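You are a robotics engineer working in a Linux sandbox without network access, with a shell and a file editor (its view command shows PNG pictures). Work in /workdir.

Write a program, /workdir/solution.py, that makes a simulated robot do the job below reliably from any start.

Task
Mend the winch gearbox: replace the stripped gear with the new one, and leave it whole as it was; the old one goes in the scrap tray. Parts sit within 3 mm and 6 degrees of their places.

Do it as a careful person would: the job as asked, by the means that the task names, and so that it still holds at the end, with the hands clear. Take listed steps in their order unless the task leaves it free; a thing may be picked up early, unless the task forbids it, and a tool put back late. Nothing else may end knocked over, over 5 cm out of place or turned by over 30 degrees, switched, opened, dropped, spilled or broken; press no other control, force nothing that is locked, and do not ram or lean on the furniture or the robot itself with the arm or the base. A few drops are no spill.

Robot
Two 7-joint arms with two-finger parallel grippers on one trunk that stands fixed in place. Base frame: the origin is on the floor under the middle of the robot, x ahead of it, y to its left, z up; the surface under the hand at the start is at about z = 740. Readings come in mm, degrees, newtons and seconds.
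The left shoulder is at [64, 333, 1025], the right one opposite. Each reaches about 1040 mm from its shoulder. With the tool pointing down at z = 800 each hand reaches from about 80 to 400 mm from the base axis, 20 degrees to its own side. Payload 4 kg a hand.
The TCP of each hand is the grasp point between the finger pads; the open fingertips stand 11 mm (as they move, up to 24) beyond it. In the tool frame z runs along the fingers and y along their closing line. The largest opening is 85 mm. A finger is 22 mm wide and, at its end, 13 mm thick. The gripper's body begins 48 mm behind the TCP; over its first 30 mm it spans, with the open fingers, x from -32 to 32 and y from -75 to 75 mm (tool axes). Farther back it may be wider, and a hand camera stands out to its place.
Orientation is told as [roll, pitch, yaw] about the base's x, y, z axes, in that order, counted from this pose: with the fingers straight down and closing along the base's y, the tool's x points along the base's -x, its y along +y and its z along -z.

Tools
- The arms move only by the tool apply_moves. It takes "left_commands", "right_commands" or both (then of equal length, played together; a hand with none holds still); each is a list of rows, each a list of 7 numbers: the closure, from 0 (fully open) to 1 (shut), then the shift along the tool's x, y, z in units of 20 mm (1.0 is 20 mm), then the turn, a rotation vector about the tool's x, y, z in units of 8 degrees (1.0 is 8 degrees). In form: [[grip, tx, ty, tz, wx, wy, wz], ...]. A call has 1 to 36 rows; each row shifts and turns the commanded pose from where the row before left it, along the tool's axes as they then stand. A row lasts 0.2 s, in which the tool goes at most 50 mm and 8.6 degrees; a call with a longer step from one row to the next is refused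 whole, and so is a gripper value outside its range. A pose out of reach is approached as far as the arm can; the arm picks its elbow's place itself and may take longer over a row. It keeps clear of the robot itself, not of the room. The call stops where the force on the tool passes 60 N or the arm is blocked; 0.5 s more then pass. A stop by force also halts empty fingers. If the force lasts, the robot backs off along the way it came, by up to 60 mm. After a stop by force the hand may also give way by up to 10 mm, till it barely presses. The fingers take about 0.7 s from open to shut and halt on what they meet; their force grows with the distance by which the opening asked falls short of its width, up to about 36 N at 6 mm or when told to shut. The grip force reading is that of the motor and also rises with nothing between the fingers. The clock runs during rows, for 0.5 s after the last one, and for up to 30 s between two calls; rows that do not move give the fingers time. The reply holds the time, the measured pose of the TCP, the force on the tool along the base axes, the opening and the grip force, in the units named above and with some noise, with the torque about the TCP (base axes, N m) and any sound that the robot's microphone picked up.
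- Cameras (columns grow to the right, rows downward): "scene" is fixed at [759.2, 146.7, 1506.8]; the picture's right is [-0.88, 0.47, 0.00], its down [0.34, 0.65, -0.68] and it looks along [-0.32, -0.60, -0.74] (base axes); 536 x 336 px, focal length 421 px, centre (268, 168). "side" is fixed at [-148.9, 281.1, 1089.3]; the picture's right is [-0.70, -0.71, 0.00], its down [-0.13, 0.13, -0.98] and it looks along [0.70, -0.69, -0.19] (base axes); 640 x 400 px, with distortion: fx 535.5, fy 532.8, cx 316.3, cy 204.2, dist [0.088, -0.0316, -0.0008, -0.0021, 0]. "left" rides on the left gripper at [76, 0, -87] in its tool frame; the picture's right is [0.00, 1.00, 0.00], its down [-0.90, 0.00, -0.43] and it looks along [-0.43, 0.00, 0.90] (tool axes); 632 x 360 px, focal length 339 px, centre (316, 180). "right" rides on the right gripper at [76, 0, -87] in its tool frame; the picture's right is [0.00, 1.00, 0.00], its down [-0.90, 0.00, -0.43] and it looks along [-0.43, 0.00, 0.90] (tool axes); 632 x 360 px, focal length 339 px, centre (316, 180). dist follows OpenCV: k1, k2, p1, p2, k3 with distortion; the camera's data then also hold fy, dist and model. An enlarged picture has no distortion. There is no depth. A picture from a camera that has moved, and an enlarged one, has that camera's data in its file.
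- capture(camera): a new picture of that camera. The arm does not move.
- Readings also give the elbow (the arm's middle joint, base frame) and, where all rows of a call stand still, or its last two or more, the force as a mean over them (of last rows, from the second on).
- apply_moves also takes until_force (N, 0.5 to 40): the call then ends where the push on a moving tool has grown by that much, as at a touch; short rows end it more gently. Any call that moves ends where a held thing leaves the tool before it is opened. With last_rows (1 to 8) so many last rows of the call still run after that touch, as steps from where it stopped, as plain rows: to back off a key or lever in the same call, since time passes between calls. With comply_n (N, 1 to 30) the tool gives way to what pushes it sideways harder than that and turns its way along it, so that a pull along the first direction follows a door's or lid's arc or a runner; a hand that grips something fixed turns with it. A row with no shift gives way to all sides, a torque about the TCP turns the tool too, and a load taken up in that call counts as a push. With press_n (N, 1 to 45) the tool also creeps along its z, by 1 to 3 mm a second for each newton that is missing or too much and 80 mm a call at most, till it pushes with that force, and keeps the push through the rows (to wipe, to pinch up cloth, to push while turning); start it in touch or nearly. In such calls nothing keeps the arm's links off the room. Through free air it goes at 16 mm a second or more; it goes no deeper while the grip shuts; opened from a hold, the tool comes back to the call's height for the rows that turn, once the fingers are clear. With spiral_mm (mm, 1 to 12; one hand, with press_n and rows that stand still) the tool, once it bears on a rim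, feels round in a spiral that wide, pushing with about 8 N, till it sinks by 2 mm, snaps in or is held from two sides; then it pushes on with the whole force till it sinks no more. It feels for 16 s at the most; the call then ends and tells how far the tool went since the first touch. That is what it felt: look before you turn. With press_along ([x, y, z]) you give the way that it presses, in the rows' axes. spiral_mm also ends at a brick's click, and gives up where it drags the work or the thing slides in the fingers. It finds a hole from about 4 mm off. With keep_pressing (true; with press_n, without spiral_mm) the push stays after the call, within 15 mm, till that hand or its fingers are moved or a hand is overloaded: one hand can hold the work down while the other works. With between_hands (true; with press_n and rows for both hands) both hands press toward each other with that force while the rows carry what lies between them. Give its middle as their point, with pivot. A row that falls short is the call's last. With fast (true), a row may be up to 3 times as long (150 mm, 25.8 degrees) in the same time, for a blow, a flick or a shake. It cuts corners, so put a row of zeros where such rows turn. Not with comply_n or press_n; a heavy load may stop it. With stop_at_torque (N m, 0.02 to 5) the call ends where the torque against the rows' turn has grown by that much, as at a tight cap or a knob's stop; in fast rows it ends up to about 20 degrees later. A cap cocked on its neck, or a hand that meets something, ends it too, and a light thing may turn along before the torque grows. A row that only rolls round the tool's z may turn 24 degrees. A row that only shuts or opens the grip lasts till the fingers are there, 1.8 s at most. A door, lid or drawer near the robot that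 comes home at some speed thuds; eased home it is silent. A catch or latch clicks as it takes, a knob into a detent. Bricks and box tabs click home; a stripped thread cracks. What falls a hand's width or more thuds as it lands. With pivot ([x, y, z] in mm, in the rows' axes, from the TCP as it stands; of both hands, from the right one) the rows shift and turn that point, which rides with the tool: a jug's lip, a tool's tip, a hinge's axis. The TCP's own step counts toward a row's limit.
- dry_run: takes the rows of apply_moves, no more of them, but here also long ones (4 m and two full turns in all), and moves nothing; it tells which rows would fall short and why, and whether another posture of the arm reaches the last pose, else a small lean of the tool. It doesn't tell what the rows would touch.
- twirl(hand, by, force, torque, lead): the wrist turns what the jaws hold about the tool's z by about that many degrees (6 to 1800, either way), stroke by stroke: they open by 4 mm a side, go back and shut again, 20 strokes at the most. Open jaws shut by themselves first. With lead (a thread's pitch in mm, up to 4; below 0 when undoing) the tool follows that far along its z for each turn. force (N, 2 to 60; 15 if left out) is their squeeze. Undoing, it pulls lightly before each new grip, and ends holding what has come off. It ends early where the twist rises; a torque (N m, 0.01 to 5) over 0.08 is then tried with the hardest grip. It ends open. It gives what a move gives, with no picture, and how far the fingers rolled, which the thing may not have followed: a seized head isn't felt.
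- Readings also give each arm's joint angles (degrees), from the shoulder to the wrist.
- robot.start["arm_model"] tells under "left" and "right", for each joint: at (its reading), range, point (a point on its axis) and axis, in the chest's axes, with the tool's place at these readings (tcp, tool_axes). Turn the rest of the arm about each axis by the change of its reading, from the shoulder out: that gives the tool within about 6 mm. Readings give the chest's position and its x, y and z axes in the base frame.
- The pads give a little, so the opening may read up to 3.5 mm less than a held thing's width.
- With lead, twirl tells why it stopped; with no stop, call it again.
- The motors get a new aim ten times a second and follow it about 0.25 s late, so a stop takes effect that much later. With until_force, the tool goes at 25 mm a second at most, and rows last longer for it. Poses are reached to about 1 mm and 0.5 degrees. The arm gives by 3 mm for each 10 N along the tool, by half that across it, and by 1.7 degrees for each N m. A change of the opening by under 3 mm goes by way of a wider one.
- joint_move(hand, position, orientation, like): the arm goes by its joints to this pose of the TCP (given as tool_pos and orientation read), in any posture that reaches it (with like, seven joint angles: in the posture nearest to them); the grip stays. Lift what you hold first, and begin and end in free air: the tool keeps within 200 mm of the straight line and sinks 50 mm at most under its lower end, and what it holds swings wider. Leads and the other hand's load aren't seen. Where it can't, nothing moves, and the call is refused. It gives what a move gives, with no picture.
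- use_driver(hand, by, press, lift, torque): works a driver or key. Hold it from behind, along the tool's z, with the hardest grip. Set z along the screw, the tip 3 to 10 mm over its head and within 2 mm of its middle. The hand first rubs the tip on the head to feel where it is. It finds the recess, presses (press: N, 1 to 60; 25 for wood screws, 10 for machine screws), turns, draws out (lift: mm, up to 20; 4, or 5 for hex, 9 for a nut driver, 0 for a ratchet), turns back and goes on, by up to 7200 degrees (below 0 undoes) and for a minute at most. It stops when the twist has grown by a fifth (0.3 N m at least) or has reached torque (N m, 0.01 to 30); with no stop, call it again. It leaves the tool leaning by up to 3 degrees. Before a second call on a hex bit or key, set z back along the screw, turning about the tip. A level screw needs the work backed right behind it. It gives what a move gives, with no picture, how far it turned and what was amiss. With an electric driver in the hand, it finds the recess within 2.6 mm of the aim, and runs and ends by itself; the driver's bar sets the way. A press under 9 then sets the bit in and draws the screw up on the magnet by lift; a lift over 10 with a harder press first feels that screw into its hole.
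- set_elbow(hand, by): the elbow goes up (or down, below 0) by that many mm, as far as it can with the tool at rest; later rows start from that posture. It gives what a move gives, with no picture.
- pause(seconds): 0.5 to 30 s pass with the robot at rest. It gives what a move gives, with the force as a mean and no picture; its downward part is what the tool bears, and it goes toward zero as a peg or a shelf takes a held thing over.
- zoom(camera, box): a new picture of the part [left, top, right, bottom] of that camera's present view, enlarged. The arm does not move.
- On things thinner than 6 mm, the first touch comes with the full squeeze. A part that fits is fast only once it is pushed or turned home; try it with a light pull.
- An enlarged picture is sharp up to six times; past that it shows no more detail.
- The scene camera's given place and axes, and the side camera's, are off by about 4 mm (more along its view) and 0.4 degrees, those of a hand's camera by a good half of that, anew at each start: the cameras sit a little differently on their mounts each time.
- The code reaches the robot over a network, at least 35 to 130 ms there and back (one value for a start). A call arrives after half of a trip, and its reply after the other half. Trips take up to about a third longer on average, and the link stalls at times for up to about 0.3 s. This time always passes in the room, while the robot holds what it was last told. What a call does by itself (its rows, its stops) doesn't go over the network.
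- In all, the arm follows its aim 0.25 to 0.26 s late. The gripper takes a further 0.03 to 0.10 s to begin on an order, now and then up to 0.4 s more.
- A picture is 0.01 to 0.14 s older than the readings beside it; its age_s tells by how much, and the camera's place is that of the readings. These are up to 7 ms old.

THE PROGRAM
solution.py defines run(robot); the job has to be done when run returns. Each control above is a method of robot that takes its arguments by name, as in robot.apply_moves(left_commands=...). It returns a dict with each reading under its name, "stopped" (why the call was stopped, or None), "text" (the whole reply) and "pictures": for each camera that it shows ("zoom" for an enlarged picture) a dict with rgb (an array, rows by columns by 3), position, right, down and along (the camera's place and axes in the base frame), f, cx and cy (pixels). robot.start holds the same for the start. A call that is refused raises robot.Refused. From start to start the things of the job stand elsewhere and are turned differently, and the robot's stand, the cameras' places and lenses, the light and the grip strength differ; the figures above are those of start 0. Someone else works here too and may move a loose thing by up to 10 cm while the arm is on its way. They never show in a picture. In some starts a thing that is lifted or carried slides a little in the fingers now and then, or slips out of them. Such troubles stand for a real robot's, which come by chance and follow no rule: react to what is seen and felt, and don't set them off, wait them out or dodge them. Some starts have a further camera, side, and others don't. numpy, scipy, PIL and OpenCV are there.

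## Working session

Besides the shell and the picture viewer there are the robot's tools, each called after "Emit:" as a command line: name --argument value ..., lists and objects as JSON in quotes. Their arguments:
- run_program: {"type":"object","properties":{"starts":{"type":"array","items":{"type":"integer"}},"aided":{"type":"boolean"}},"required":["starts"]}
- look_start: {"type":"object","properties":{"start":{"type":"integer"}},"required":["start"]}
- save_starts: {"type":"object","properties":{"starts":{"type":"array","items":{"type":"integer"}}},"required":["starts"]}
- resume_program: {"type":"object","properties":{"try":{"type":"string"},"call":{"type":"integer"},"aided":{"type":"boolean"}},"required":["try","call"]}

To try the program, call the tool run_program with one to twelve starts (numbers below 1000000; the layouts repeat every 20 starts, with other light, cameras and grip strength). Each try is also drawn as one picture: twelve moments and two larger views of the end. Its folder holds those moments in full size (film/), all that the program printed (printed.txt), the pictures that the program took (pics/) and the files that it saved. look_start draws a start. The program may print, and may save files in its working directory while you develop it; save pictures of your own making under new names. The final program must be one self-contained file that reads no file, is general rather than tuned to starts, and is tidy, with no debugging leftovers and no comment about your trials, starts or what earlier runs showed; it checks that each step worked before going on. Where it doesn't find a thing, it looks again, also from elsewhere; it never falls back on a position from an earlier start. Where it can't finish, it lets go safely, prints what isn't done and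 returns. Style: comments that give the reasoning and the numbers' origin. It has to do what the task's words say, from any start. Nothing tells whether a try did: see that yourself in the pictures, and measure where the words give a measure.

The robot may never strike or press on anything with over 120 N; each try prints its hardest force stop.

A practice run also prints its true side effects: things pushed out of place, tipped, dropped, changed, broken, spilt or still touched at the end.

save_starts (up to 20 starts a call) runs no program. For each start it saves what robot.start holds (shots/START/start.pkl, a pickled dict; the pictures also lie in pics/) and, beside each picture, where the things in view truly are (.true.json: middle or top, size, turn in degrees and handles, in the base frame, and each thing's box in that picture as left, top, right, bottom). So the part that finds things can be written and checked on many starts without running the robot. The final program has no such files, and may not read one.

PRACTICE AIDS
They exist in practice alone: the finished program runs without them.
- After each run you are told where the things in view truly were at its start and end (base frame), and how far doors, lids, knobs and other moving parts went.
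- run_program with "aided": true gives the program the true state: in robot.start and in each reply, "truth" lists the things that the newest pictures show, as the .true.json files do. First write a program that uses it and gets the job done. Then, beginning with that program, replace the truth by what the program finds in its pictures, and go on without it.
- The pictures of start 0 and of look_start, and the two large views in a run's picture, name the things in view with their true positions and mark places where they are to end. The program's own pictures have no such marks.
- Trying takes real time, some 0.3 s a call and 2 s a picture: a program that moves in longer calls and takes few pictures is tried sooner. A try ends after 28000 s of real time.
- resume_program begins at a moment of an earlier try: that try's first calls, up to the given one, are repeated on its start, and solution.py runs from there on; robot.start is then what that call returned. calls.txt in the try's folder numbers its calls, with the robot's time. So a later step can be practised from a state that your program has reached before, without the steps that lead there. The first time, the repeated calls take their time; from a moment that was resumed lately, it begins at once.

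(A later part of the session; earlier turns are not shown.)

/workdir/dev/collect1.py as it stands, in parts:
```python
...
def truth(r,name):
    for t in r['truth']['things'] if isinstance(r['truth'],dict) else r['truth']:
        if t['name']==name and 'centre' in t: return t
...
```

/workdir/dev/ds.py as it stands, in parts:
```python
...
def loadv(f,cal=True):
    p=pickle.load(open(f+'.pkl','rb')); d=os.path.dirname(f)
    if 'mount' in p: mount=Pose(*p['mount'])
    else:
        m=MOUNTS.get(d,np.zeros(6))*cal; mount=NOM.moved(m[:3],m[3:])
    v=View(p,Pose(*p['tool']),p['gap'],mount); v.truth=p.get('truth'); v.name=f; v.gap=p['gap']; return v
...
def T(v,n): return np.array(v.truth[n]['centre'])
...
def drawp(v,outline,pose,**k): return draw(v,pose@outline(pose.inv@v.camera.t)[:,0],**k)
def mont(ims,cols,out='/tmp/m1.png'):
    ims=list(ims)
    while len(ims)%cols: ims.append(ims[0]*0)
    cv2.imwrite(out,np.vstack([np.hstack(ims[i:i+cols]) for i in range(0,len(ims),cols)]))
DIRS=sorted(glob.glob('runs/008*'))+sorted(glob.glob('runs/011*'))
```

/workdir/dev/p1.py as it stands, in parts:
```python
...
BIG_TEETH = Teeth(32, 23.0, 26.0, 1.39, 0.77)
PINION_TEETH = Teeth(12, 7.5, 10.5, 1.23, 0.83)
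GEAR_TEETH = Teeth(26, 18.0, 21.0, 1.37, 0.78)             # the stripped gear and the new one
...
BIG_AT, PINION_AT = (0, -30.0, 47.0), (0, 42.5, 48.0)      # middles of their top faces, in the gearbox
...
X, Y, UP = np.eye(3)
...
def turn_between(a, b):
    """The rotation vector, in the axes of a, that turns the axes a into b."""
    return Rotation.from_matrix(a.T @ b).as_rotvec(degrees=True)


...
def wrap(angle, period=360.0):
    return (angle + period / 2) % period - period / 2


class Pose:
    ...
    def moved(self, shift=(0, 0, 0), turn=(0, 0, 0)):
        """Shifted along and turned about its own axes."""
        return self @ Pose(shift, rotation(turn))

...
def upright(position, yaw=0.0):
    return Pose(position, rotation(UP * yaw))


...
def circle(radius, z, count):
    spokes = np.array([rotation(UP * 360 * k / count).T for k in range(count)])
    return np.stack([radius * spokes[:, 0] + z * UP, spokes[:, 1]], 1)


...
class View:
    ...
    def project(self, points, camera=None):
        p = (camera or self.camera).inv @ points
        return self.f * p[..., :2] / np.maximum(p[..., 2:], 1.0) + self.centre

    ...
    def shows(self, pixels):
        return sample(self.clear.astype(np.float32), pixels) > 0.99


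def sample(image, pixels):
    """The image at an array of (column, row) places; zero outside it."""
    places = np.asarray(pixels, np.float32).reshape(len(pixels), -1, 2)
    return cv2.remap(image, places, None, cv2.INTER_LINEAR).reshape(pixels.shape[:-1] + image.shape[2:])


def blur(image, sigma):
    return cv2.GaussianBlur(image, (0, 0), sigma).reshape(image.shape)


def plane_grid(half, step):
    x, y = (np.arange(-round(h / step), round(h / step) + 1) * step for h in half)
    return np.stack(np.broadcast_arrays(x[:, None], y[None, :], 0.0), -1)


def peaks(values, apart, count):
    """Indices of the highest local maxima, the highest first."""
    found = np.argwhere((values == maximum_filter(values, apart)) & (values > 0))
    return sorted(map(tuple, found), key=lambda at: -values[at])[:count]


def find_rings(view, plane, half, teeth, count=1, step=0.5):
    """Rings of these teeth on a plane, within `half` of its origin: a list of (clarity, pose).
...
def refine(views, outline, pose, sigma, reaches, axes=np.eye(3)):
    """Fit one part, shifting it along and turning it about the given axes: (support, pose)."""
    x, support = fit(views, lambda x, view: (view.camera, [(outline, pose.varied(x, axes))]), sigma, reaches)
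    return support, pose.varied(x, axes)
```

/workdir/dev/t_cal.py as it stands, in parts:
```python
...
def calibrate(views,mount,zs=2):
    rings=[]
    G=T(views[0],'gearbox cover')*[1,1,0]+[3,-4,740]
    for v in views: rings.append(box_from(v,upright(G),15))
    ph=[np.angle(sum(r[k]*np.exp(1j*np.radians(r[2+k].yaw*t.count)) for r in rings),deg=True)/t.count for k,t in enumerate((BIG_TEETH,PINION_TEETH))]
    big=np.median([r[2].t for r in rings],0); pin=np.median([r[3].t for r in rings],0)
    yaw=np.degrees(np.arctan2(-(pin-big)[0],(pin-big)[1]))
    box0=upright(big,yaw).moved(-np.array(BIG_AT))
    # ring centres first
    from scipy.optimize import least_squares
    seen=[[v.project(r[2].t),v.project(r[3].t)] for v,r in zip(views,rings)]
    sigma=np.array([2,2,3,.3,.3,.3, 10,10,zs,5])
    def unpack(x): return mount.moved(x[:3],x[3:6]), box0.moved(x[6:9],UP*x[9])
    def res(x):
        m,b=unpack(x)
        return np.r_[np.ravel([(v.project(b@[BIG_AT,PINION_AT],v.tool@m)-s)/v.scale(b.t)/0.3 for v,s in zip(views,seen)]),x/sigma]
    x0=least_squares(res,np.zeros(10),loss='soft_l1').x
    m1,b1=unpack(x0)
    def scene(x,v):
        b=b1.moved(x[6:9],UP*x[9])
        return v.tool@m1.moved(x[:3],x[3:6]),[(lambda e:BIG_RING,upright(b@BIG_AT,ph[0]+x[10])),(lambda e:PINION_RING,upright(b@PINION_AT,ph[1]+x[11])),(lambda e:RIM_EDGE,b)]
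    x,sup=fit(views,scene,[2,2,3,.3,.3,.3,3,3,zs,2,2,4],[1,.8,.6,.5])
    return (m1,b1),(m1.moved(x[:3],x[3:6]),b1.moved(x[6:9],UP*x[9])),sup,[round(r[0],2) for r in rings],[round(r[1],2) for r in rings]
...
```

View /tmp/m1.png

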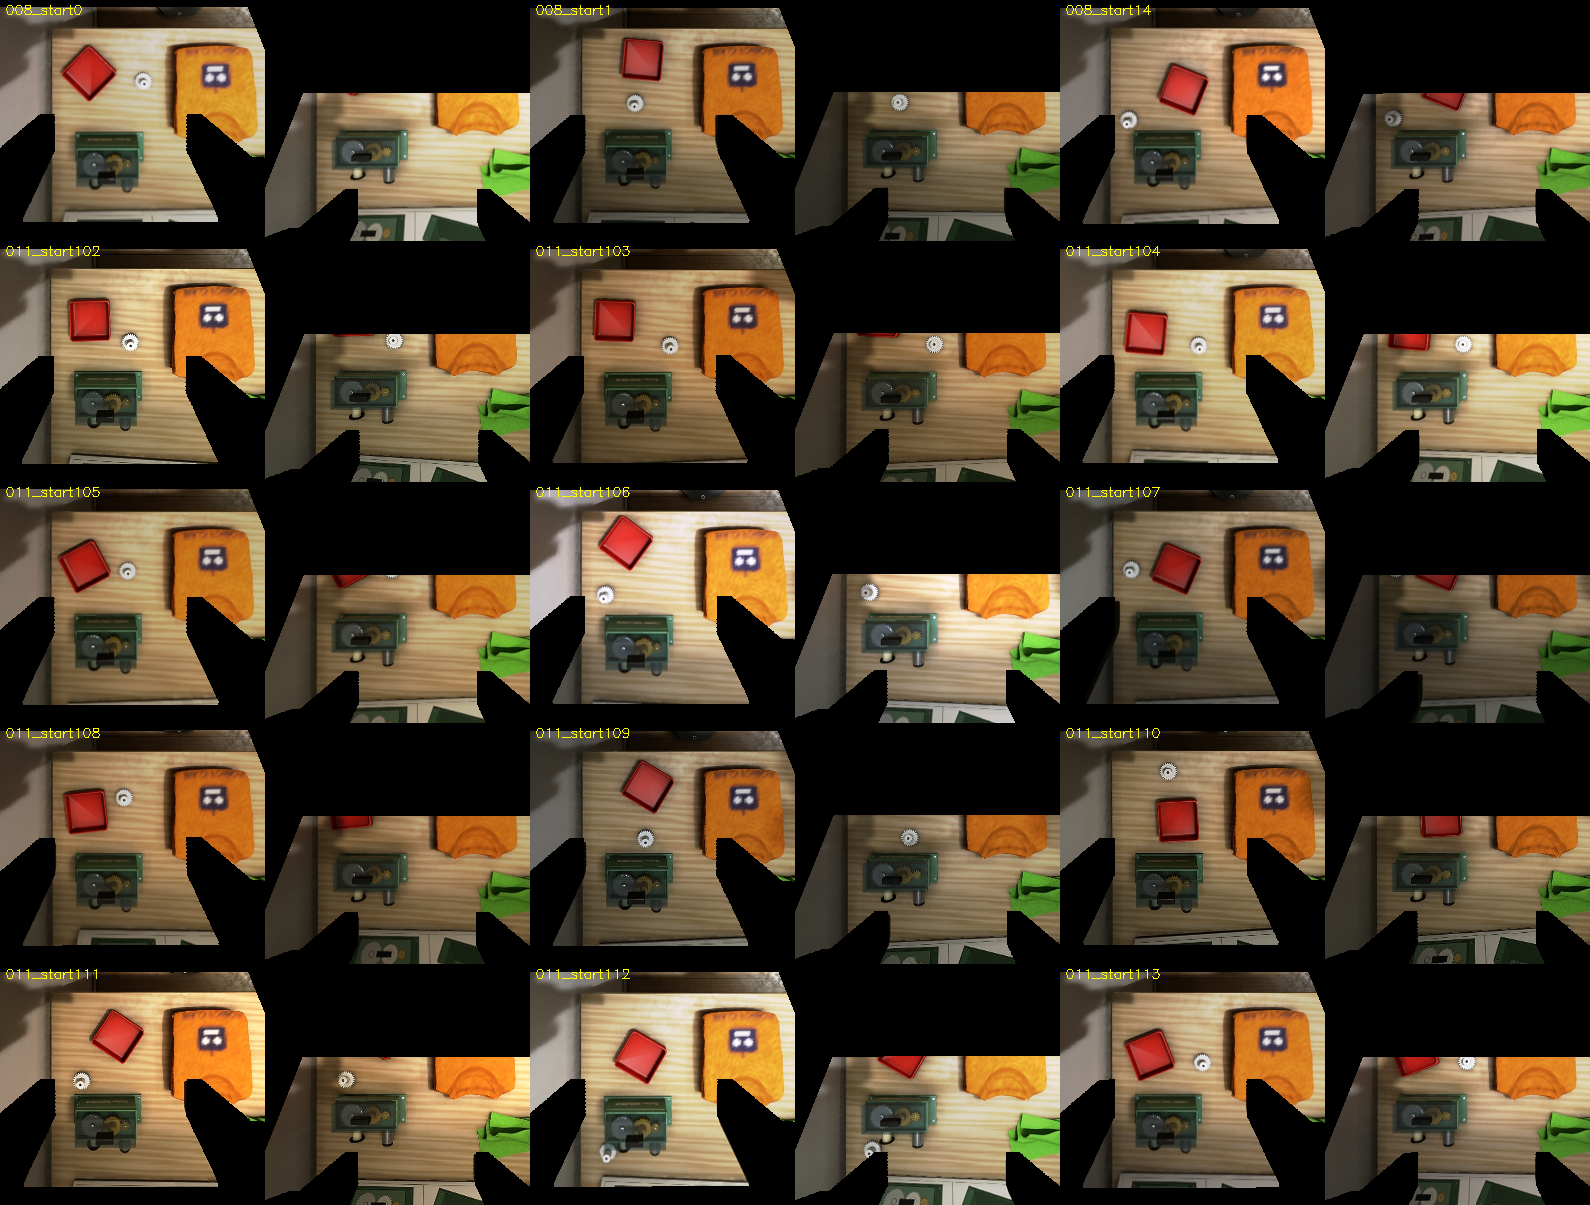

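```bash
cd /workdir && cat > dev/t_map.py <<'EOF'
from ds import *
ims=[]
def chroma(rgb):
    l=np.log(rgb+4); return l[...,:2]-l[...,1:]
for d in DIRS:
    vs=[loadv(f'{d}/{k}',False) for k in ('svA','svB')]
    G=T(vs[0],'gearbox cover')*[1,1,0]+[0,0,740]
    grid=plane_grid((300,330),2.5)+G+[-60,60,0]
    row=[]
    for v in vs:
        px=v.project(grid); ok=v.shows(px); rgb=sample(blur(v.rgb,1.5),px)
        c=chroma(rgb); near=ok&(np.abs(grid-G)[...,:2]<140).all(-1)
        ref=np.median(c[near],0)
        dd=c-ref
        im=np.dstack([128+dd[...,0]*500,128+dd[...,1]*500,255*(np.abs(dd)<[.1,.16]).all(-1)])
        row.append(np.clip(im,0,255)*ok[...,None])
        print(d[5:],ref.round(2),end=' ')
    print()
    im=np.hstack(row).astype(np.uint8)[:,:,::-1].copy()
    cv2.putText(im,d[5:],(5,14),0,.45,(0,255,255),1)
    ims.append(im)
mont(ims,3)
EOF
OMP_NUM_THREADS=1 python dev/t_map.py
```

```text
008_start0 [0.1 0.3] 008_start0 [0.15 0.29] 
008_start1 [0.15 0.33] 008_start1 [0.15 0.32] 
008_start14 [0.17 0.29] 008_start14 [0.17 0.28] 
011_start102 [0.15 0.35] 011_start102 [0.15 0.34] 
011_start103 [0.22 0.41] 011_start103 [0.22 0.4 ] 
011_start104 [0.13 0.32] 011_start104 [0.16 0.31] 
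011_start105 [0.2  0.38] 011_start105 [0.2  0.36] 
011_start106 [0.1  0.22] 011_start106 [0.12 0.21] 
011_start107 [0.14 0.29] 011_start107 [0.14 0.28] 
011_start108 [0.22 0.4 ] 011_start108 [0.21 0.39] 
011_start109 [0.14 0.29] 011_start109 [0.14 0.28] 
011_start110 [0.16 0.34] 011_start110 [0.16 0.33] 
011_start111 [0.22 0.41] 011_start111 [0.22 0.39] 
011_start112 [0.11 0.28] 011_start112 [0.13 0.27] 
011_start113 [0.17 0.29] 011_start113 [0.16 0.27] 
```

View /tmp/m1.png

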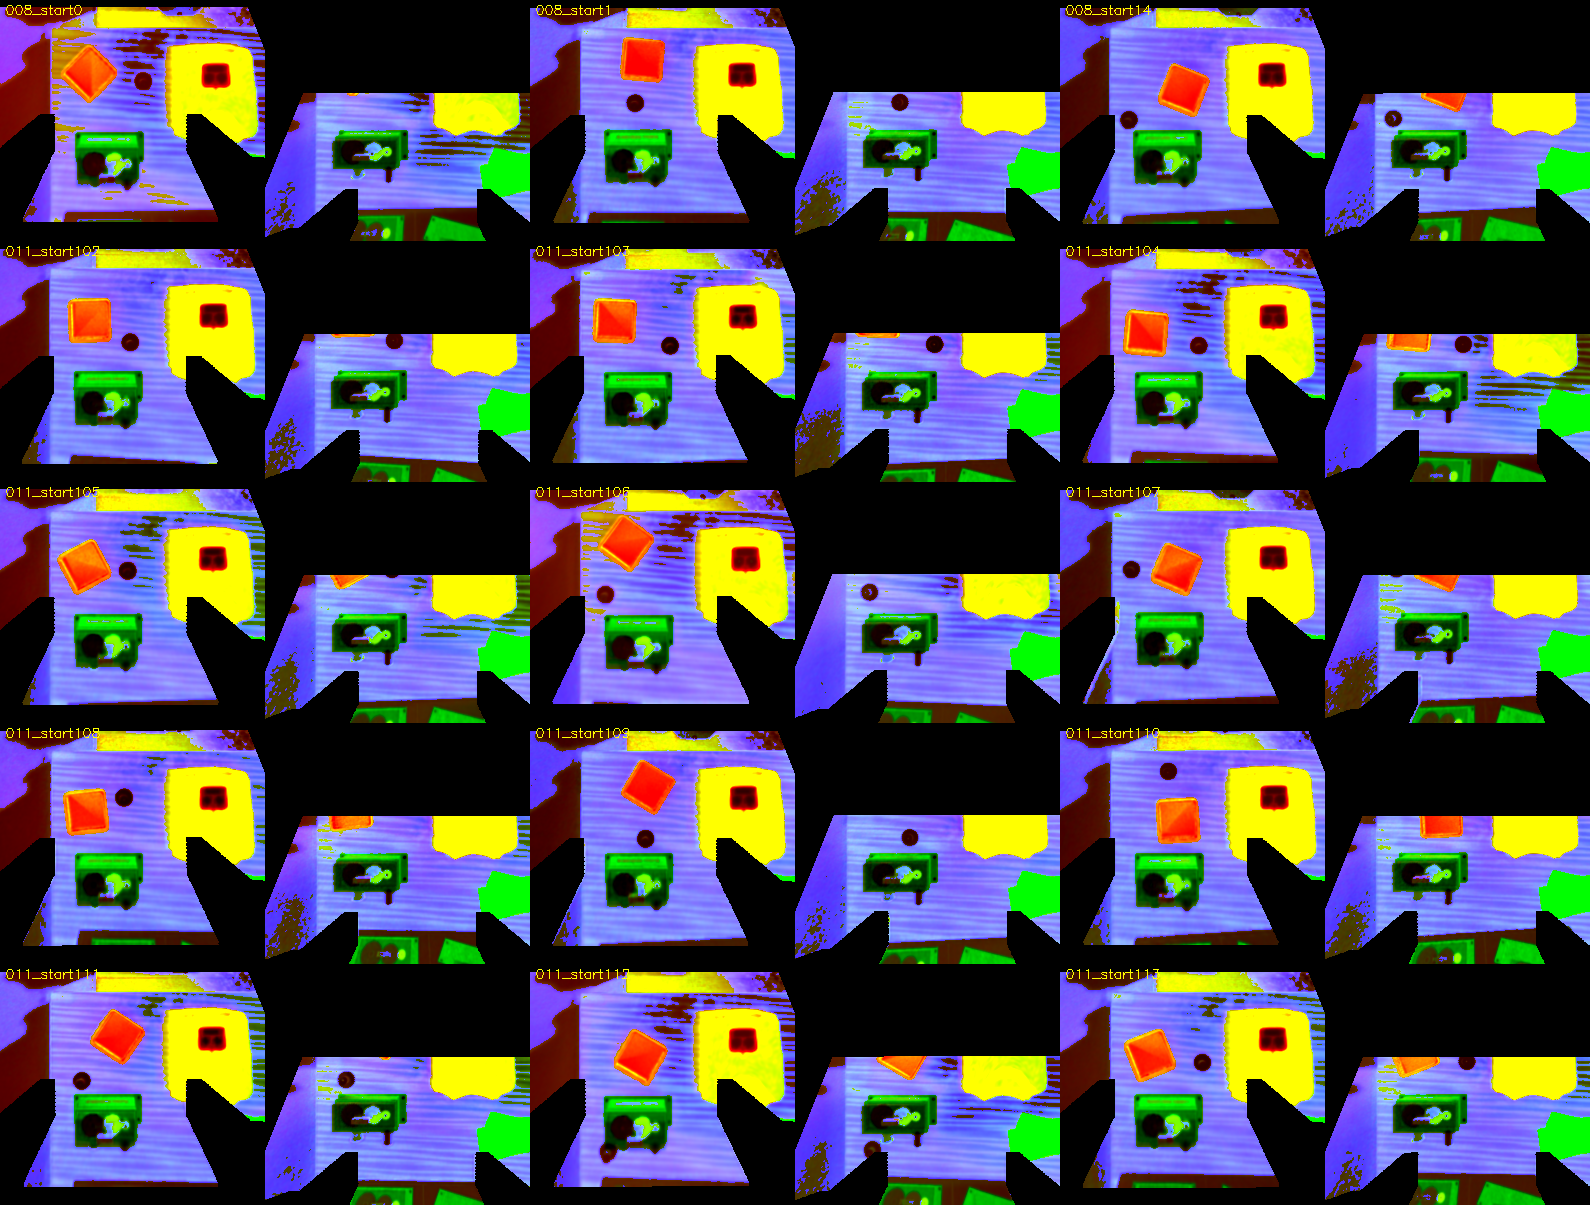

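```bash
cd /workdir && ls runs pics | head -60; ls runs/001*/ runs/002*/ | head -60
```

```text
pics:

runs:
002_start0
003_start0
004_start0
005_start0
006_start0
007_start0
008_start0
008_start1
008_start14
009_start14
010_start0
011_start102
011_start103
011_start104
011_start105
011_start106
011_start107
011_start108
011_start109
011_start110
011_start111
011_start112
011_start113
012_start12
runs/002_start0/:
c1.pkl
c1.png
c2.pkl
c2.png
c3.pkl
c3.png
c4.pkl
c4.png
c5.pkl
c5.png
calls.txt
film
film.png
leaf.pkl
leaf.png
pics
printed.txt
solution.py
z1.pkl
z1.png
z2.pkl
z2.png
z3.pkl
z3.png
z4.pkl
z4.pngls: cannot access 'runs/001*/': No such file or directory
```

View /workdir/runs/002_start0/leaf.png

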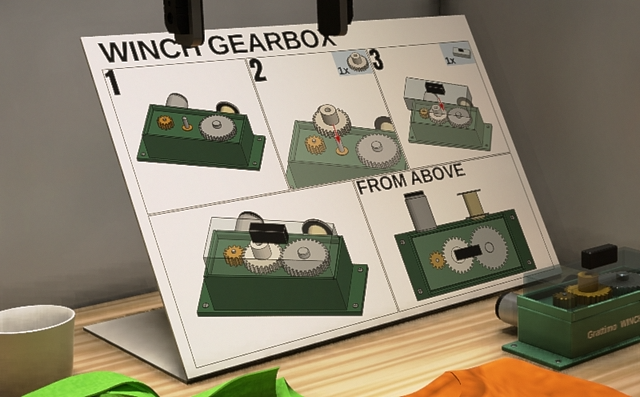

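```bash
cd /workdir && cat runs/009_start14/printed.txt | cut -c1-220 | tail -30; tail -25 runs/009_start14/solution.py; echo; tail -22 runs/010_start0/solution.py
```

```text
now t 86.7 [473.3, -537.0, 776.4] [0.0, -11.8, -45.1] F [-0.2, 0.3, -0.2] T [0.01, -0.01, 0.01] gap 32.4 0.8 stop None pics ['zoom']
pause t 88.3 [473.3, -537.0, 776.4] [0.0, -11.8, -45.1] F [0.4, 0.2, -0.3] T [0.01, -0.04, 0.0] gap 32.4 0.5 stop None pics []
grip t 89.6 [474.6, -536.6, 778.7] [0.1, -12.0, -45.0] F [-0.8, 1.3, 7.0] T [0.08, -0.09, -0.04] gap 17.1 30.1 stop None pics []
pause t 91.1 [474.6, -536.6, 778.7] [0.1, -12.0, -45.0] F [-0.1, 1.1, 6.5] T [0.06, -0.02, 0.0] gap 17.1 29.9 stop None pics []
grip t 92.7 [474.4, -536.6, 778.7] [0.1, -12.0, -45.0] F [-0.2, -0.1, -0.6] T [0.02, 0.0, -0.02] gap 32.2 0.0 stop None pics []
mv [ 473 -536  850] t 94.3 [473.3, -534.6, 847.3] [-0.3, -12.1, -44.9] F [-0.1, 0.1, 0.3] T [-0.03, 0.03, -0.02] gap 32.2 0.0 stop None pics []
mv [ 650 -330  850] t 97.5 [647.9, -332.6, 850.8] [0.3, 0.0, -0.3] F [0.1, 0.1, -0.2] T [0.01, 0.01, -0.03] gap 17.2 0.1 stop None pics []
mv [ 650 -330  775] t 99.2 [650.8, -330.2, 773.3] [-0.1, -0.1, 0.2] F [-0.6, 0.7, 0.0] T [-0.01, 0.0, -0.02] gap 17.2 0.2 stop None pics []
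table t 102.6 [652.1, -329.7, 764.3] [-0.1, -0.1, 0.2] F [0.7, -0.5, 1.0] T [0.0, 0.01, 0.01] gap 17.2 0.0 stop stopped in row 14 (right hand): the force on the tool changed by as much as was asked; the commanded pose no
mv [ 650 -330  850] t 104.3 [651.0, -328.4, 850.8] [0.1, 0.2, -0.3] F [-0.1, -0.2, 0.6] T [0.04, 0.0, -0.02] gap 17.2 0.0 stop None pics []
mv [ 650 -330  850] t 105.5 [649.6, -330.6, 849.0] [0.1, 0.2, 0.2] F [0.0, -0.7, -0.1] T [0.03, 0.0, 0.02] gap 32.4 0.1 stop None pics []
mv [ 650 -330  775] t 107.0 [649.1, -330.3, 772.0] [0.0, -0.2, 0.2] F [1.0, 0.3, -0.4] T [-0.01, -0.01, -0.01] gap 32.4 0.1 stop None pics []
table t 110.5 [649.0, -331.1, 763.3] [0.0, -0.2, -0.3] F [0.0, 0.6, 1.4] T [0.01, -0.01, 0.02] gap 32.4 0.1 stop stopped in row 15 (right hand): the force on the tool changed by as much as was asked; the commanded pose n
mv [ 650 -330  850] t 112.3 [649.0, -331.2, 849.0] [-0.3, 0.0, 0.1] F [-1.3, -0.5, -0.3] T [0.01, -0.04, 0.0] gap 32.4 0.0 stop None pics []
mv [ 650 -330  850] t 113.4 [650.8, -329.4, 850.3] [0.1, 0.3, 0.1] F [1.0, 0.2, 0.5] T [0.02, 0.01, -0.02] gap 53.0 0.0 stop None pics []
mv [ 650 -330  775] t 115.2 [650.8, -329.3, 776.2] [0.0, -0.3, 0.1] F [0.3, 0.3, -0.5] T [-0.01, 0.02, 0.0] gap 53.0 0.0 stop None pics []
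table t 119.6 [651.2, -329.3, 760.3] [0.0, -0.2, 0.1] F [0.1, -0.6, 0.0] T [-0.01, 0.01, 0.0] gap 53.0 0.3 stop stopped in row 19 (right hand): the force on the tool changed by as much as was asked; the commanded pose no
mv [ 650 -330  850] t 121.3 [650.0, -330.0, 848.7] [0.2, 0.4, 0.0] F [-0.1, -0.2, -0.4] T [0.01, -0.01, 0.0] gap 53.0 0.0 stop None pics []
    z=zoomat(robot,'right',p,X,half); save(name,z); return z
def turn(yaw=0,lean=0):
    return Rot.from_euler('z',yaw,degrees=True).as_matrix()@rot(0,-lean,0)
def mv(a,p,R,step=25,still=2,**k):
    rows=a.rows(p,R,step)+[[a.grip,0,0,0,0,0,0]]*still
    while len(rows)>36:
        a.do(rows[:30],'part',**k); rows=rows[30:]
    return a.do(rows,'mv %s'%np.round(p,1),**k)
def fin(a,p,R,tol=0.8,n=4):
    p=np.array(p,float); mv(a,p,R,step=15,still=1)
    for i in range(n):
        if np.linalg.norm((a.pos-p)*[1,1,.7])<tol: break
        a.go(a.pos+(p-a.pos)*0.7,R)
def run(robot):
    a=Arm(robot); a.grip=0.62
    def side(n): save(n,robot.zoom(camera='side',box=[int(v) for v in (c[0]-55,c[1]-50,c[0]+55,c[1]+20)])['pictures']['zoom'])
    ps=pickle.load(open('/workdir/shots/14/start.pkl','rb'))['pictures']['side'] if False else robot.capture(camera='side')['pictures']['side']
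    c=proj(ps,[473,-536,760])
    a.show('now'); a.last=robot.pause(seconds=1); a.show('pause'); side('a')
    a.setgrip(1.0); a.last=robot.pause(seconds=1); a.show('pause'); side('b')
    save('sc',zoomat(robot,'scene',robot.capture(camera='scene')['pictures']['scene'],[473,-536,790],50))
    a.setgrip(0.62); mv(a,[473,-536,850],a.R)
    for g in [0.8,0.62,0.38]:
        a.grip=g; mv(a,[650,-330,850],rot()); mv(a,[650,-330,775],rot())
        a.go([650,-330,755],rot(),step=1,until_force=3,tag='table'); mv(a,[650,-330,850],rot())

def turn(yaw=0,lean=0):
    return Rot.from_euler('z',yaw,degrees=True).as_matrix()@rot(0,-lean,0)
def mv(a,p,R,step=25,still=2,**k):
    rows=a.rows(p,R,step)+[[a.grip,0,0,0,0,0,0]]*still
    while len(rows)>36:
        a.do(rows[:30],'part',**k); rows=rows[30:]
    return a.do(rows,'mv %s'%np.round(p,1),**k)
def fin(a,p,R,tol=0.8,n=4):
    p=np.array(p,float); mv(a,p,R,step=15,still=1)
    for i in range(n):
        if np.linalg.norm((a.pos-p)*[1,1,.7])<tol: break
        a.go(a.pos+(p-a.pos)*0.7,R)
def run(robot):
    a=Arm(robot); a.grip=0.62; sh=a.show; quiet=lambda t='':None
    N=np.array([376,-360,740.])
    for lean,dx in [(0,0),(12,0),(12,-3.7)]:
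        R=turn(0,lean); a.show=quiet
        a.grip=0.62; mv(a,N+[dx,0,70],R); fin(a,N+[dx,0,42],R); a.show=sh
        a.go(N+[dx,0,25],R,step=1,until_force=3,tag='disc lean %d'%lean)
        for h in [35,36.5,38,40]:
            a.show=quiet; fin(a,N+[dx,0,h],R); sh('  at')
            a.setgrip(1.0); a.last=robot.pause(seconds=0.5); sh('  shut'); a.setgrip(0.62)
```

```bash
cd /workdir && cat > dev/t_fit.py <<'EOF'
from ds import *
np.set_printoptions(precision=1,suppress=True,linewidth=220)
rng=np.random.default_rng(0)
def cover_truth(v): t=v.truth['gearbox cover']; return upright(np.array(t['centre'])-[0,0,22],t['yaw']+90)
ims=[]
for d in DIRS[3:]:
    line=d[9:]
    for names in (['cb0','cb3'],['park1'],['park3'],['cov_held2'],['cov_held4'],['end0']):
        if not os.path.exists(f'{d}/{names[0]}.pkl'): continue
        vs=[loadv(f'{d}/{k}') for k in names]
        P=cover_truth(vs[0]); 
        held='held' in names[0]
        sig=[3,.5,3,.5,4,1] if held else [3,3,3,3,3,3]
        P0=P.moved(rng.normal(0,1,3)*[1,0.3 if held else 1,1])
        t=time.time(); s,Q=refine(vs,cover_outline,P0,sig,[4,3,2,1.5,1,1]); t=time.time()-t
        line+=f' | {names[0]} {s:.2f} {Q.t-P.t} {turn_between(P.R,Q.R)}'
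        if d[-3:] in('103','113'): ims.append(drawp(vs[0],cover_outline,Q,sc=1))
    print(line)
print(t)
mont(ims,3)
EOF
OMP_NUM_THREADS=1 python dev/t_fit.py
```

```text
start102 | cb0 0.75 [-0.  -0.2 -0. ] [ 0.1 -0.   0. ] | park1 0.90 [ 0.1 -0.  -0.1] [ 0.1  0.1 -0.3] | park3 0.85 [ 0.3  0.2 -0.4] [ 0.1  0.2 -0.3] | cov_held2 0.74 [0.1 0.2 0.1] [ 0.1  0.1 -0. ] | cov_held4 0.27 [-4.   0.1  0.4] [ 0.1  3.5 -0.4] | end0 0.64 [-0.8  1.7  0.5] [2.8 1.6 0.1]
start103 | cb0 0.73 [ 0.2 -0.  -0.2] [-0.1  0.1 -0. ] | park1 0.90 [-0.2  0.5  0. ] [-0.1  0.2 -0. ] | park3 0.79 [-0.1  0.7 -0.3] [-0.3  0.2  0. ] | cov_held2 0.74 [ 0.6  0.5 -0. ] [0.1 0.  0. ] | cov_held4 0.75 [-0.3  0.4  0. ] [-0.   0.8  0.1] | end0 0.77 [-0.1  0.1  0.2] [-0.2  0.5 -0. ]
start104 | cb0 0.73 [ 0.1 -0.  -0.1] [ 0.1 -0.1  0.1] | park1 0.91 [ 0.2  0.4 -0.1] [-0.1  0.1 -0.3] | park3 0.85 [ 0.5  0.2 -0.5] [-0.2 -0.2 -0.1] | cov_held2 0.78 [0.2 0.5 0.2] [-0.1 -0.3  0.3] | cov_held4 0.74 [ 0.2 -0.   0.1] [-0.  -0.1 -0.2] | end0 0.80 [-0.1 -0.2  0.1] [-0.  -0.  -0.1]
start105 | cb0 0.71 [-0.2 -0.5  0.2] [ 0.1 -0.  -0. ] | park1 0.90 [-0.7 -0.  -0.2] [-0.   0.1 -0.1] | park3 0.85 [-0.5 -0.  -0.5] [-0.2  0.2 -0.1] | cov_held2 0.80 [-0.6  0.5 -0.8] [-0.   0.1  0.5] | cov_held4 0.19 [ 1.1 -0.2 -0.2] [-0.1 -0.   0.4] | end0 0.75 [-0.4 -0.5  0.4] [-0.1  0.8 -0.1]
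start106 | cb0 0.73 [-0.1 -0.6 -0.3] [ 0. -0.  0.] | park1 0.89 [ 0.3  0.  -0.1] [-0.1  0.1 -0. ] | park3 0.83 [ 0.2 -0.  -0.5] [-0.1  0.1  0. ] | cov_held2 0.77 [ 0.  -0.2 -0.2] [ 0.  -0.1  0.3] | cov_held4 0.75 [-0.3  0.1 -0.3] [0.  0.1 0.1] | end0 0.81 [-0.1 -0.5 -0.1] [-0.1 -0.   0.3]
start107 | cb0 0.70 [ 0.4 -0.5 -0.4] [ 0.  -0.1 -0. ]
start108 | cb0 0.72 [ 0.2  0.1 -0.1] [ 0. -0. -0.] | park1 0.88 [ 0.1 -0.1 -0.2] [-0.1  0.1 -0.1] | park3 0.80 [ 0.2  0.2 -0.5] [-0.1  0.2 -0.3] | cov_held2 0.78 [-0.1  0.1 -0.4] [ 0.1 -0.2 -0.2] | cov_held4 0.46 [-1.8 -0.1 -0.4] [0.  2.6 0.2] | end0 0.54 [-2.2 -0.2  0.4] [-0.2  3.1 -0. ]
start109 | cb0 0.75 [ 0.1 -0.3  0. ] [-0.1  0.2 -0.1] | park1 0.90 [-0.4 -0.6  0. ] [-0.2  0.3  0.1] | park3 0.80 [-0.4 -0.4 -0.4] [-0.1  0.5 -0. ] | cov_held2 0.86 [0.5 0.3 0.2] [ 0.   0.2 -0. ] | cov_held4 0.47 [-2.6  0.1 -0.2] [0.  3.9 0.2] | end0 0.76 [ 0.1 -0.6  0.1] [-0.3  0.1  0.2]
start110 | cb0 0.69 [ 0.3 -0.3  0. ] [-0.  -0.2 -0. ] | park1 0.92 [ 0.5  0.1 -0.1] [-0.  -0.  -0.1] | park3 0.85 [ 0.6 -0.  -0.4] [-0.2  0.2 -0.1] | cov_held2 0.87 [ 0.6  0.2 -0.3] [-0.  -0.4 -0.2] | cov_held4 0.83 [0.  0.3 0. ] [ 0.  -0.5  0.1] | end0 0.78 [-0.  -0.5 -0. ] [-0.1 -0.1 -0.1]
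start111 | cb0 0.76 [ 0.3 -0.2 -0.1] [ 0.1  0.  -0. ]
start112 | cb0 0.72 [ 0.5 -0.1 -0.2] [-0.1  0.1 -0.1] | park1 0.91 [ 0.   0.3 -0.2] [-0.2  0.3  0. ] | cov_held2 0.82 [ 0.4  0.3 -0.6] [0.  0.1 0.1]
start113 | cb0 0.39 [-2.  -0.3 -0.3] [ 0.2  1.2 -0.1] | park1 0.89 [ 0.1 -0.5  0.2] [ 0.1  0.2 -0. ] | park3 0.76 [ 0.1 -0.4 -0.6] [-0.1  0.4 -0.1] | cov_held2 0.80 [-0.3 -0.2  0.2] [-0.1  0.1 -0.1] | cov_held4 0.51 [-0.2  0.2  0.3] [0.  0.6 0.2] | end0 0.80 [ 0.1 -0.4 -0.2] [0.1 0.1 0. ]
0.07128596305847168
```

View /tmp/m1.png

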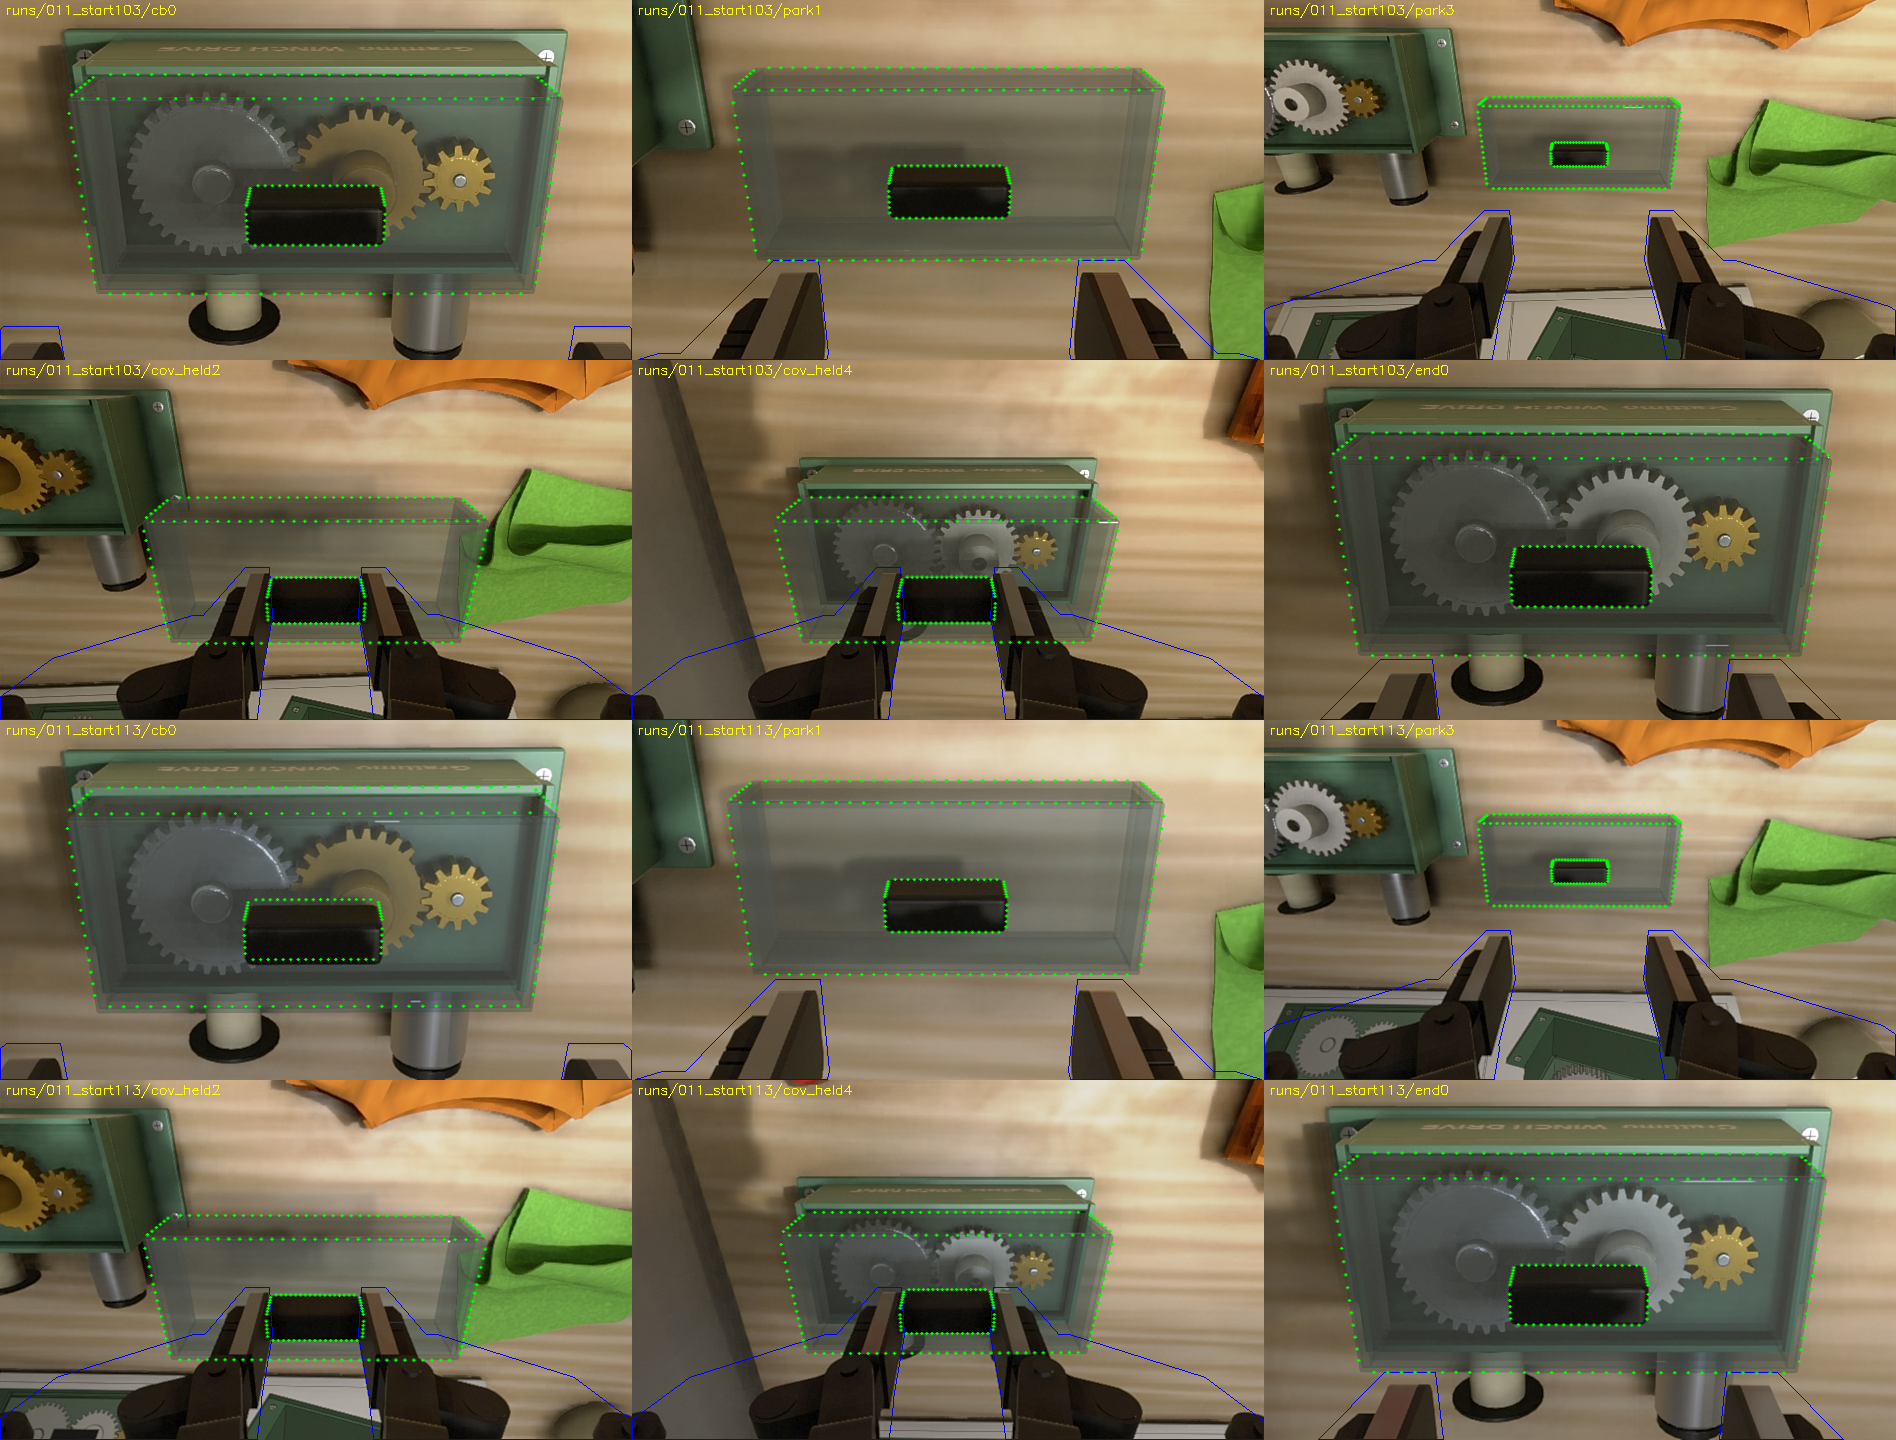

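```bash
cd /workdir && cat > dev/t_fit2.py <<'EOF'
from ds import *
np.set_printoptions(precision=1,suppress=True,linewidth=220)
rng=np.random.default_rng(0)
ims=[]
def hue(rgb): return -np.diff(np.log(rgb+4),axis=-1)
def mesh(view,box):
    out=[]
    for at,teeth,toward in ((BIG_AT,BIG_TEETH,90),(PINION_AT,PINION_TEETH,270)):
        (c,ring),=find_rings(view,box.moved(at),2,teeth)
        share=(ring.yaw-box.yaw-toward)*teeth.count/360
        out+=[wrap(toward+180-(share+.5)*360/26,360/26),c]
    return np.array(out)
for d in DIRS[3:]:
    line=d[9:]
    v=loadv(f'{d}/svA'); box=upright(T(v,'gearbox cover')*[1,1,0]+[0,0,740])
    g=plane_grid((130,90),2)+box.t+[-150,-170,0]; px=v.project(g); ok=cv2.erode(v.shows(px).astype(np.uint8),np.ones((1,9)))>0
    sl=gaussian_filter1d(np.log(sample(v.rgb,px)+12),1,axis=1,order=1)*ok[...,None]
    prof=np.linalg.norm(np.median(sl,0),axis=-1)
    line+=' wall '+str([(round(g[0,a[0],1]-box.t[1]),round(float(prof[a]),3)) for a in peaks(prof,3,3)])
    print(line); line=''
    for k,n in (('old_pre','stripped gear'),('old_held1','stripped gear'),('tray2','stripped gear'),('new2z','new gear'),('new_held2','new gear'),('new_held3','new gear'),('done0','new gear'),('end0','new gear')):
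        if not os.path.exists(f'{d}/{k}.pkl'): continue
        v=loadv(f'{d}/{k}'); P=upright(T(v,n)-[0,0,11])
        P0=P.moved(rng.normal(0,1,3)*[1,1,2])
        (c,ring),=find_rings(v,P0.moved(UP*8),6,GEAR_TEETH)
        s,Q=refine([v],gear_outline,ring.moved(-UP*8),[3,3,4,3,3,3],[1.5,1,1,.7,.5])
        face=v.project(Q@circle(14,8,24)[:,0]); h=np.median(hue(sample(v.rgb,face))[v.shows(face)],0) 
        line+=f'\n    {k:10} c{c:.2f} s{s:.2f} {Q.t-P.t} tilt {Q.tilt:.1f} ph {wrap(Q.yaw,360/26):.1f} hue {h[0]:.2f} {h[1]:.2f}'
        if k in('old_pre','new_held3','done0'): line+=f' mesh {mesh(v,box)}'
        if d[-3:] in('103',): ims.append(drawp(v,gear_outline,Q,sc=1))
    if int(d[-3:])%2==0: print(line[1:])
mont(ims,3)
EOF
OMP_NUM_THREADS=1 python dev/t_fit2.py
```

```text
start102 wall [(-140, 0.511), (-146, 0.225), (-158, 0.118)]
    old_pre    c0.37 s0.74 [ 0.1 -0.1 -0.1] tilt 0.2 ph -3.9 hue 0.32 1.24 mesh [-2.9  0.6 -3.2  0.4]
    old_held1  c0.21 s0.73 [-0.1  0.3 -0.2] tilt 0.3 ph -3.2 hue 0.31 1.21
    tray2      c0.58 s0.73 [ 0.4  0.5 -0.9] tilt 0.1 ph -3.7 hue 0.32 1.03
    new2z      c0.66 s0.90 [ 0.4  0.9 -0.1] tilt 0.2 ph 1.4 hue 0.06 0.14
    new_held2  c0.25 s0.87 [ 0.1  0.  -0.7] tilt 0.3 ph 1.8 hue 0.02 0.16
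    new_held3  c0.23 s0.89 [-0.1  0.1 -0.6] tilt 0.5 ph 2.0 hue 0.02 0.13 mesh [-3.2  0.5 -1.9  0.4]
    done0      c0.75 s0.89 [-0.1  0.1  0.1] tilt 0.1 ph 1.8 hue 0.01 0.10 mesh [-3.1  0.6 -3.3  0.6]
    end0       c0.52 s0.58 [ 0.1  0.5 -0.2] tilt 0.3 ph 1.8 hue -0.07 0.09
start103 wall [(-142, 0.456), (-146, 0.262), (-158, 0.121)]
start104 wall [(-142, 0.431), (-158, 0.125), (-176, 0.029)]
    old_pre    c0.40 s0.70 [ 0.2 -0.2  0.1] tilt 0.5 ph -3.9 hue 0.34 1.24 mesh [-3.   0.6 -3.5  0.4]
    old_held1  c0.22 s0.76 [-0.6  0.2 -0.5] tilt 0.4 ph -3.9 hue 0.34 1.08
    tray2      c0.51 s0.63 [-0.1  0.1  0.4] tilt 0.6 ph -4.5 hue 0.30 0.97
    new2z      c0.68 s0.87 [-0.3  0.4 -0.3] tilt 0.1 ph 5.2 hue 0.08 0.13
    new_held2  c0.22 s0.87 [ 0.2  0.  -0.1] tilt 0.0 ph 5.4 hue 0.06 0.21
    new_held3  c0.22 s0.89 [ 0.1  0.2 -0.2] tilt 0.6 ph 5.7 hue 0.04 0.15 mesh [-3.   0.6 -3.1  0.4]
    done0      c0.79 s0.84 [ 0.3 -0.2  0.9] tilt 0.3 ph 5.1 hue 0.02 0.07 mesh [-2.8  0.6 -3.1  0.6]
    end0       c0.48 s0.56 [ 0.3 -0.2  0.3] tilt 0.7 ph 5.0 hue -0.05 0.06
start105 wall [(-142, 0.412), (-158, 0.116), (-176, 0.028)]
start106 wall [(-142, 0.435), (-146, 0.233), (-158, 0.12)]
    old_pre    c0.40 s0.72 [-0.1 -0.6 -0. ] tilt 0.4 ph -3.9 hue 0.32 1.11 mesh [-2.8  0.6 -3.4  0.4]
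    old_held1  c0.19 s0.80 [-0.7  0.5  0.3] tilt 0.9 ph -3.5 hue 0.33 1.04
    tray2      c0.60 s0.68 [-0.7  0.4  1.3] tilt 0.1 ph -3.9 hue 0.28 0.90
    new2z      c0.66 s0.85 [ 0.3 -0.3  0.2] tilt 0.2 ph 4.3 hue 0.01 -0.04
    new_held2  c0.20 s0.26 [-2.4  2.   0.4] tilt 1.2 ph 5.2 hue 0.05 0.12
    new_held3  c0.17 s0.36 [-1.4 -0.5  1.2] tilt 1.0 ph -3.0 hue 0.05 0.12 mesh [-3.   0.6 -3.   0.4]
    done0      c0.74 s0.85 [-0.5 -0.3  1. ] tilt 0.2 ph -6.0 hue 0.01 -0.04 mesh [-2.7  0.5 -2.7  0.6]
    end0       c0.49 s0.57 [ 0.1 -0.2  0.2] tilt 0.6 ph -6.1 hue -0.08 -0.04
start107 wall [(-142, 0.45), (-148, 0.202), (-160, 0.119)]
start108 wall [(-142, 0.451), (-146, 0.234), (-158, 0.124)]
    old_pre    c0.41 s0.72 [ 0.2 -0.2  0.2] tilt 0.4 ph -4.0 hue 0.42 1.34 mesh [-2.8  0.6 -3.4  0.4]
    old_held1  c0.21 s0.72 [ 0.6  1.  -1. ] tilt 1.0 ph -3.4 hue 0.38 1.20
    tray2      c0.56 s0.66 [-0.2 -0.3 -0.4] tilt 0.4 ph -4.6 hue 0.39 1.08
    new2z      c0.69 s0.86 [ 0.3  0.3 -0.1] tilt 0.0 ph 1.2 hue 0.11 0.20
    new_held2  c0.27 s0.87 [ 0.3  0.7 -0.6] tilt 0.6 ph 0.9 hue 0.09 0.16
    new_held3  c0.25 s0.87 [-0.1  0.7 -0.3] tilt 1.1 ph 0.9 hue 0.08 0.15 mesh [-2.8  0.5 -2.7  0.4]
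    done0      c0.76 s0.90 [-0.5 -0.2  0.5] tilt 0.1 ph -0.4 hue 0.09 0.13 mesh [-2.9  0.6 -3.4  0.6]
    end0       c0.58 s0.58 [-0.2 -0.   0.1] tilt 0.0 ph -0.4 hue -0.01 0.13
start109 wall [(-142, 0.513), (-148, 0.21), (-160, 0.135)]
start110 wall [(-140, 0.462), (-146, 0.23), (-158, 0.125)]
    old_pre    c0.35 s0.74 [ 0.2 -0.3 -0.1] tilt 0.3 ph -4.0 hue 0.35 1.24 mesh [-2.7  0.5 -3.4  0.4]
    old_held1  c0.19 s0.71 [-0.   0.4 -0.5] tilt 0.4 ph -3.6 hue 0.35 1.15
    tray2      c0.55 s0.74 [ 0.6 -0.  -0.8] tilt 0.0 ph -4.0 hue 0.34 1.04
    new2z      c0.63 s0.85 [ 0.5  0.3 -0.3] tilt 0.0 ph -6.4 hue 0.03 0.09
    new_held2  c0.23 s0.85 [ 0.   0.2 -0.7] tilt 0.1 ph -5.9 hue 0.03 0.10
    new_held3  c0.22 s0.86 [-0.1  0.2 -0.6] tilt 0.3 ph -5.9 hue 0.03 0.09 mesh [-2.6  0.5 -0.8  0.4]
    done0      c0.69 s0.88 [-0.4 -0.1 -0.2] tilt 0.1 ph -5.9 hue 0.02 0.07 mesh [-2.4  0.5 -3.1  0.5]
    end0       c0.41 s0.58 [ 0.2 -0.2 -0.9] tilt 0.5 ph -5.8 hue -0.07 0.08
start111 wall [(-140, 0.567), (-146, 0.328), (-158, 0.118)]
start112 wall [(-142, 0.437), (-146, 0.187), (-158, 0.122)]
    old_pre    c0.39 s0.72 [-0.1 -0.3  0.1] tilt 0.2 ph -3.8 hue 0.32 1.16 mesh [-3.1  0.6 -3.6  0.4]
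    old_held1  c0.19 s0.81 [ 0.2  0.1 -0.1] tilt 0.5 ph -3.6 hue 0.32 1.08
    tray2      c0.60 s0.70 [-0.   0.5  0.3] tilt 0.3 ph -3.8 hue 0.32 0.95
    new2z      c0.80 s0.89 [ 0.1 -0.2 -0.3] tilt 0.2 ph 0.2 hue 0.01 0.05
start113 wall [(-140, 0.465), (-146, 0.261), (-158, 0.115)]
```

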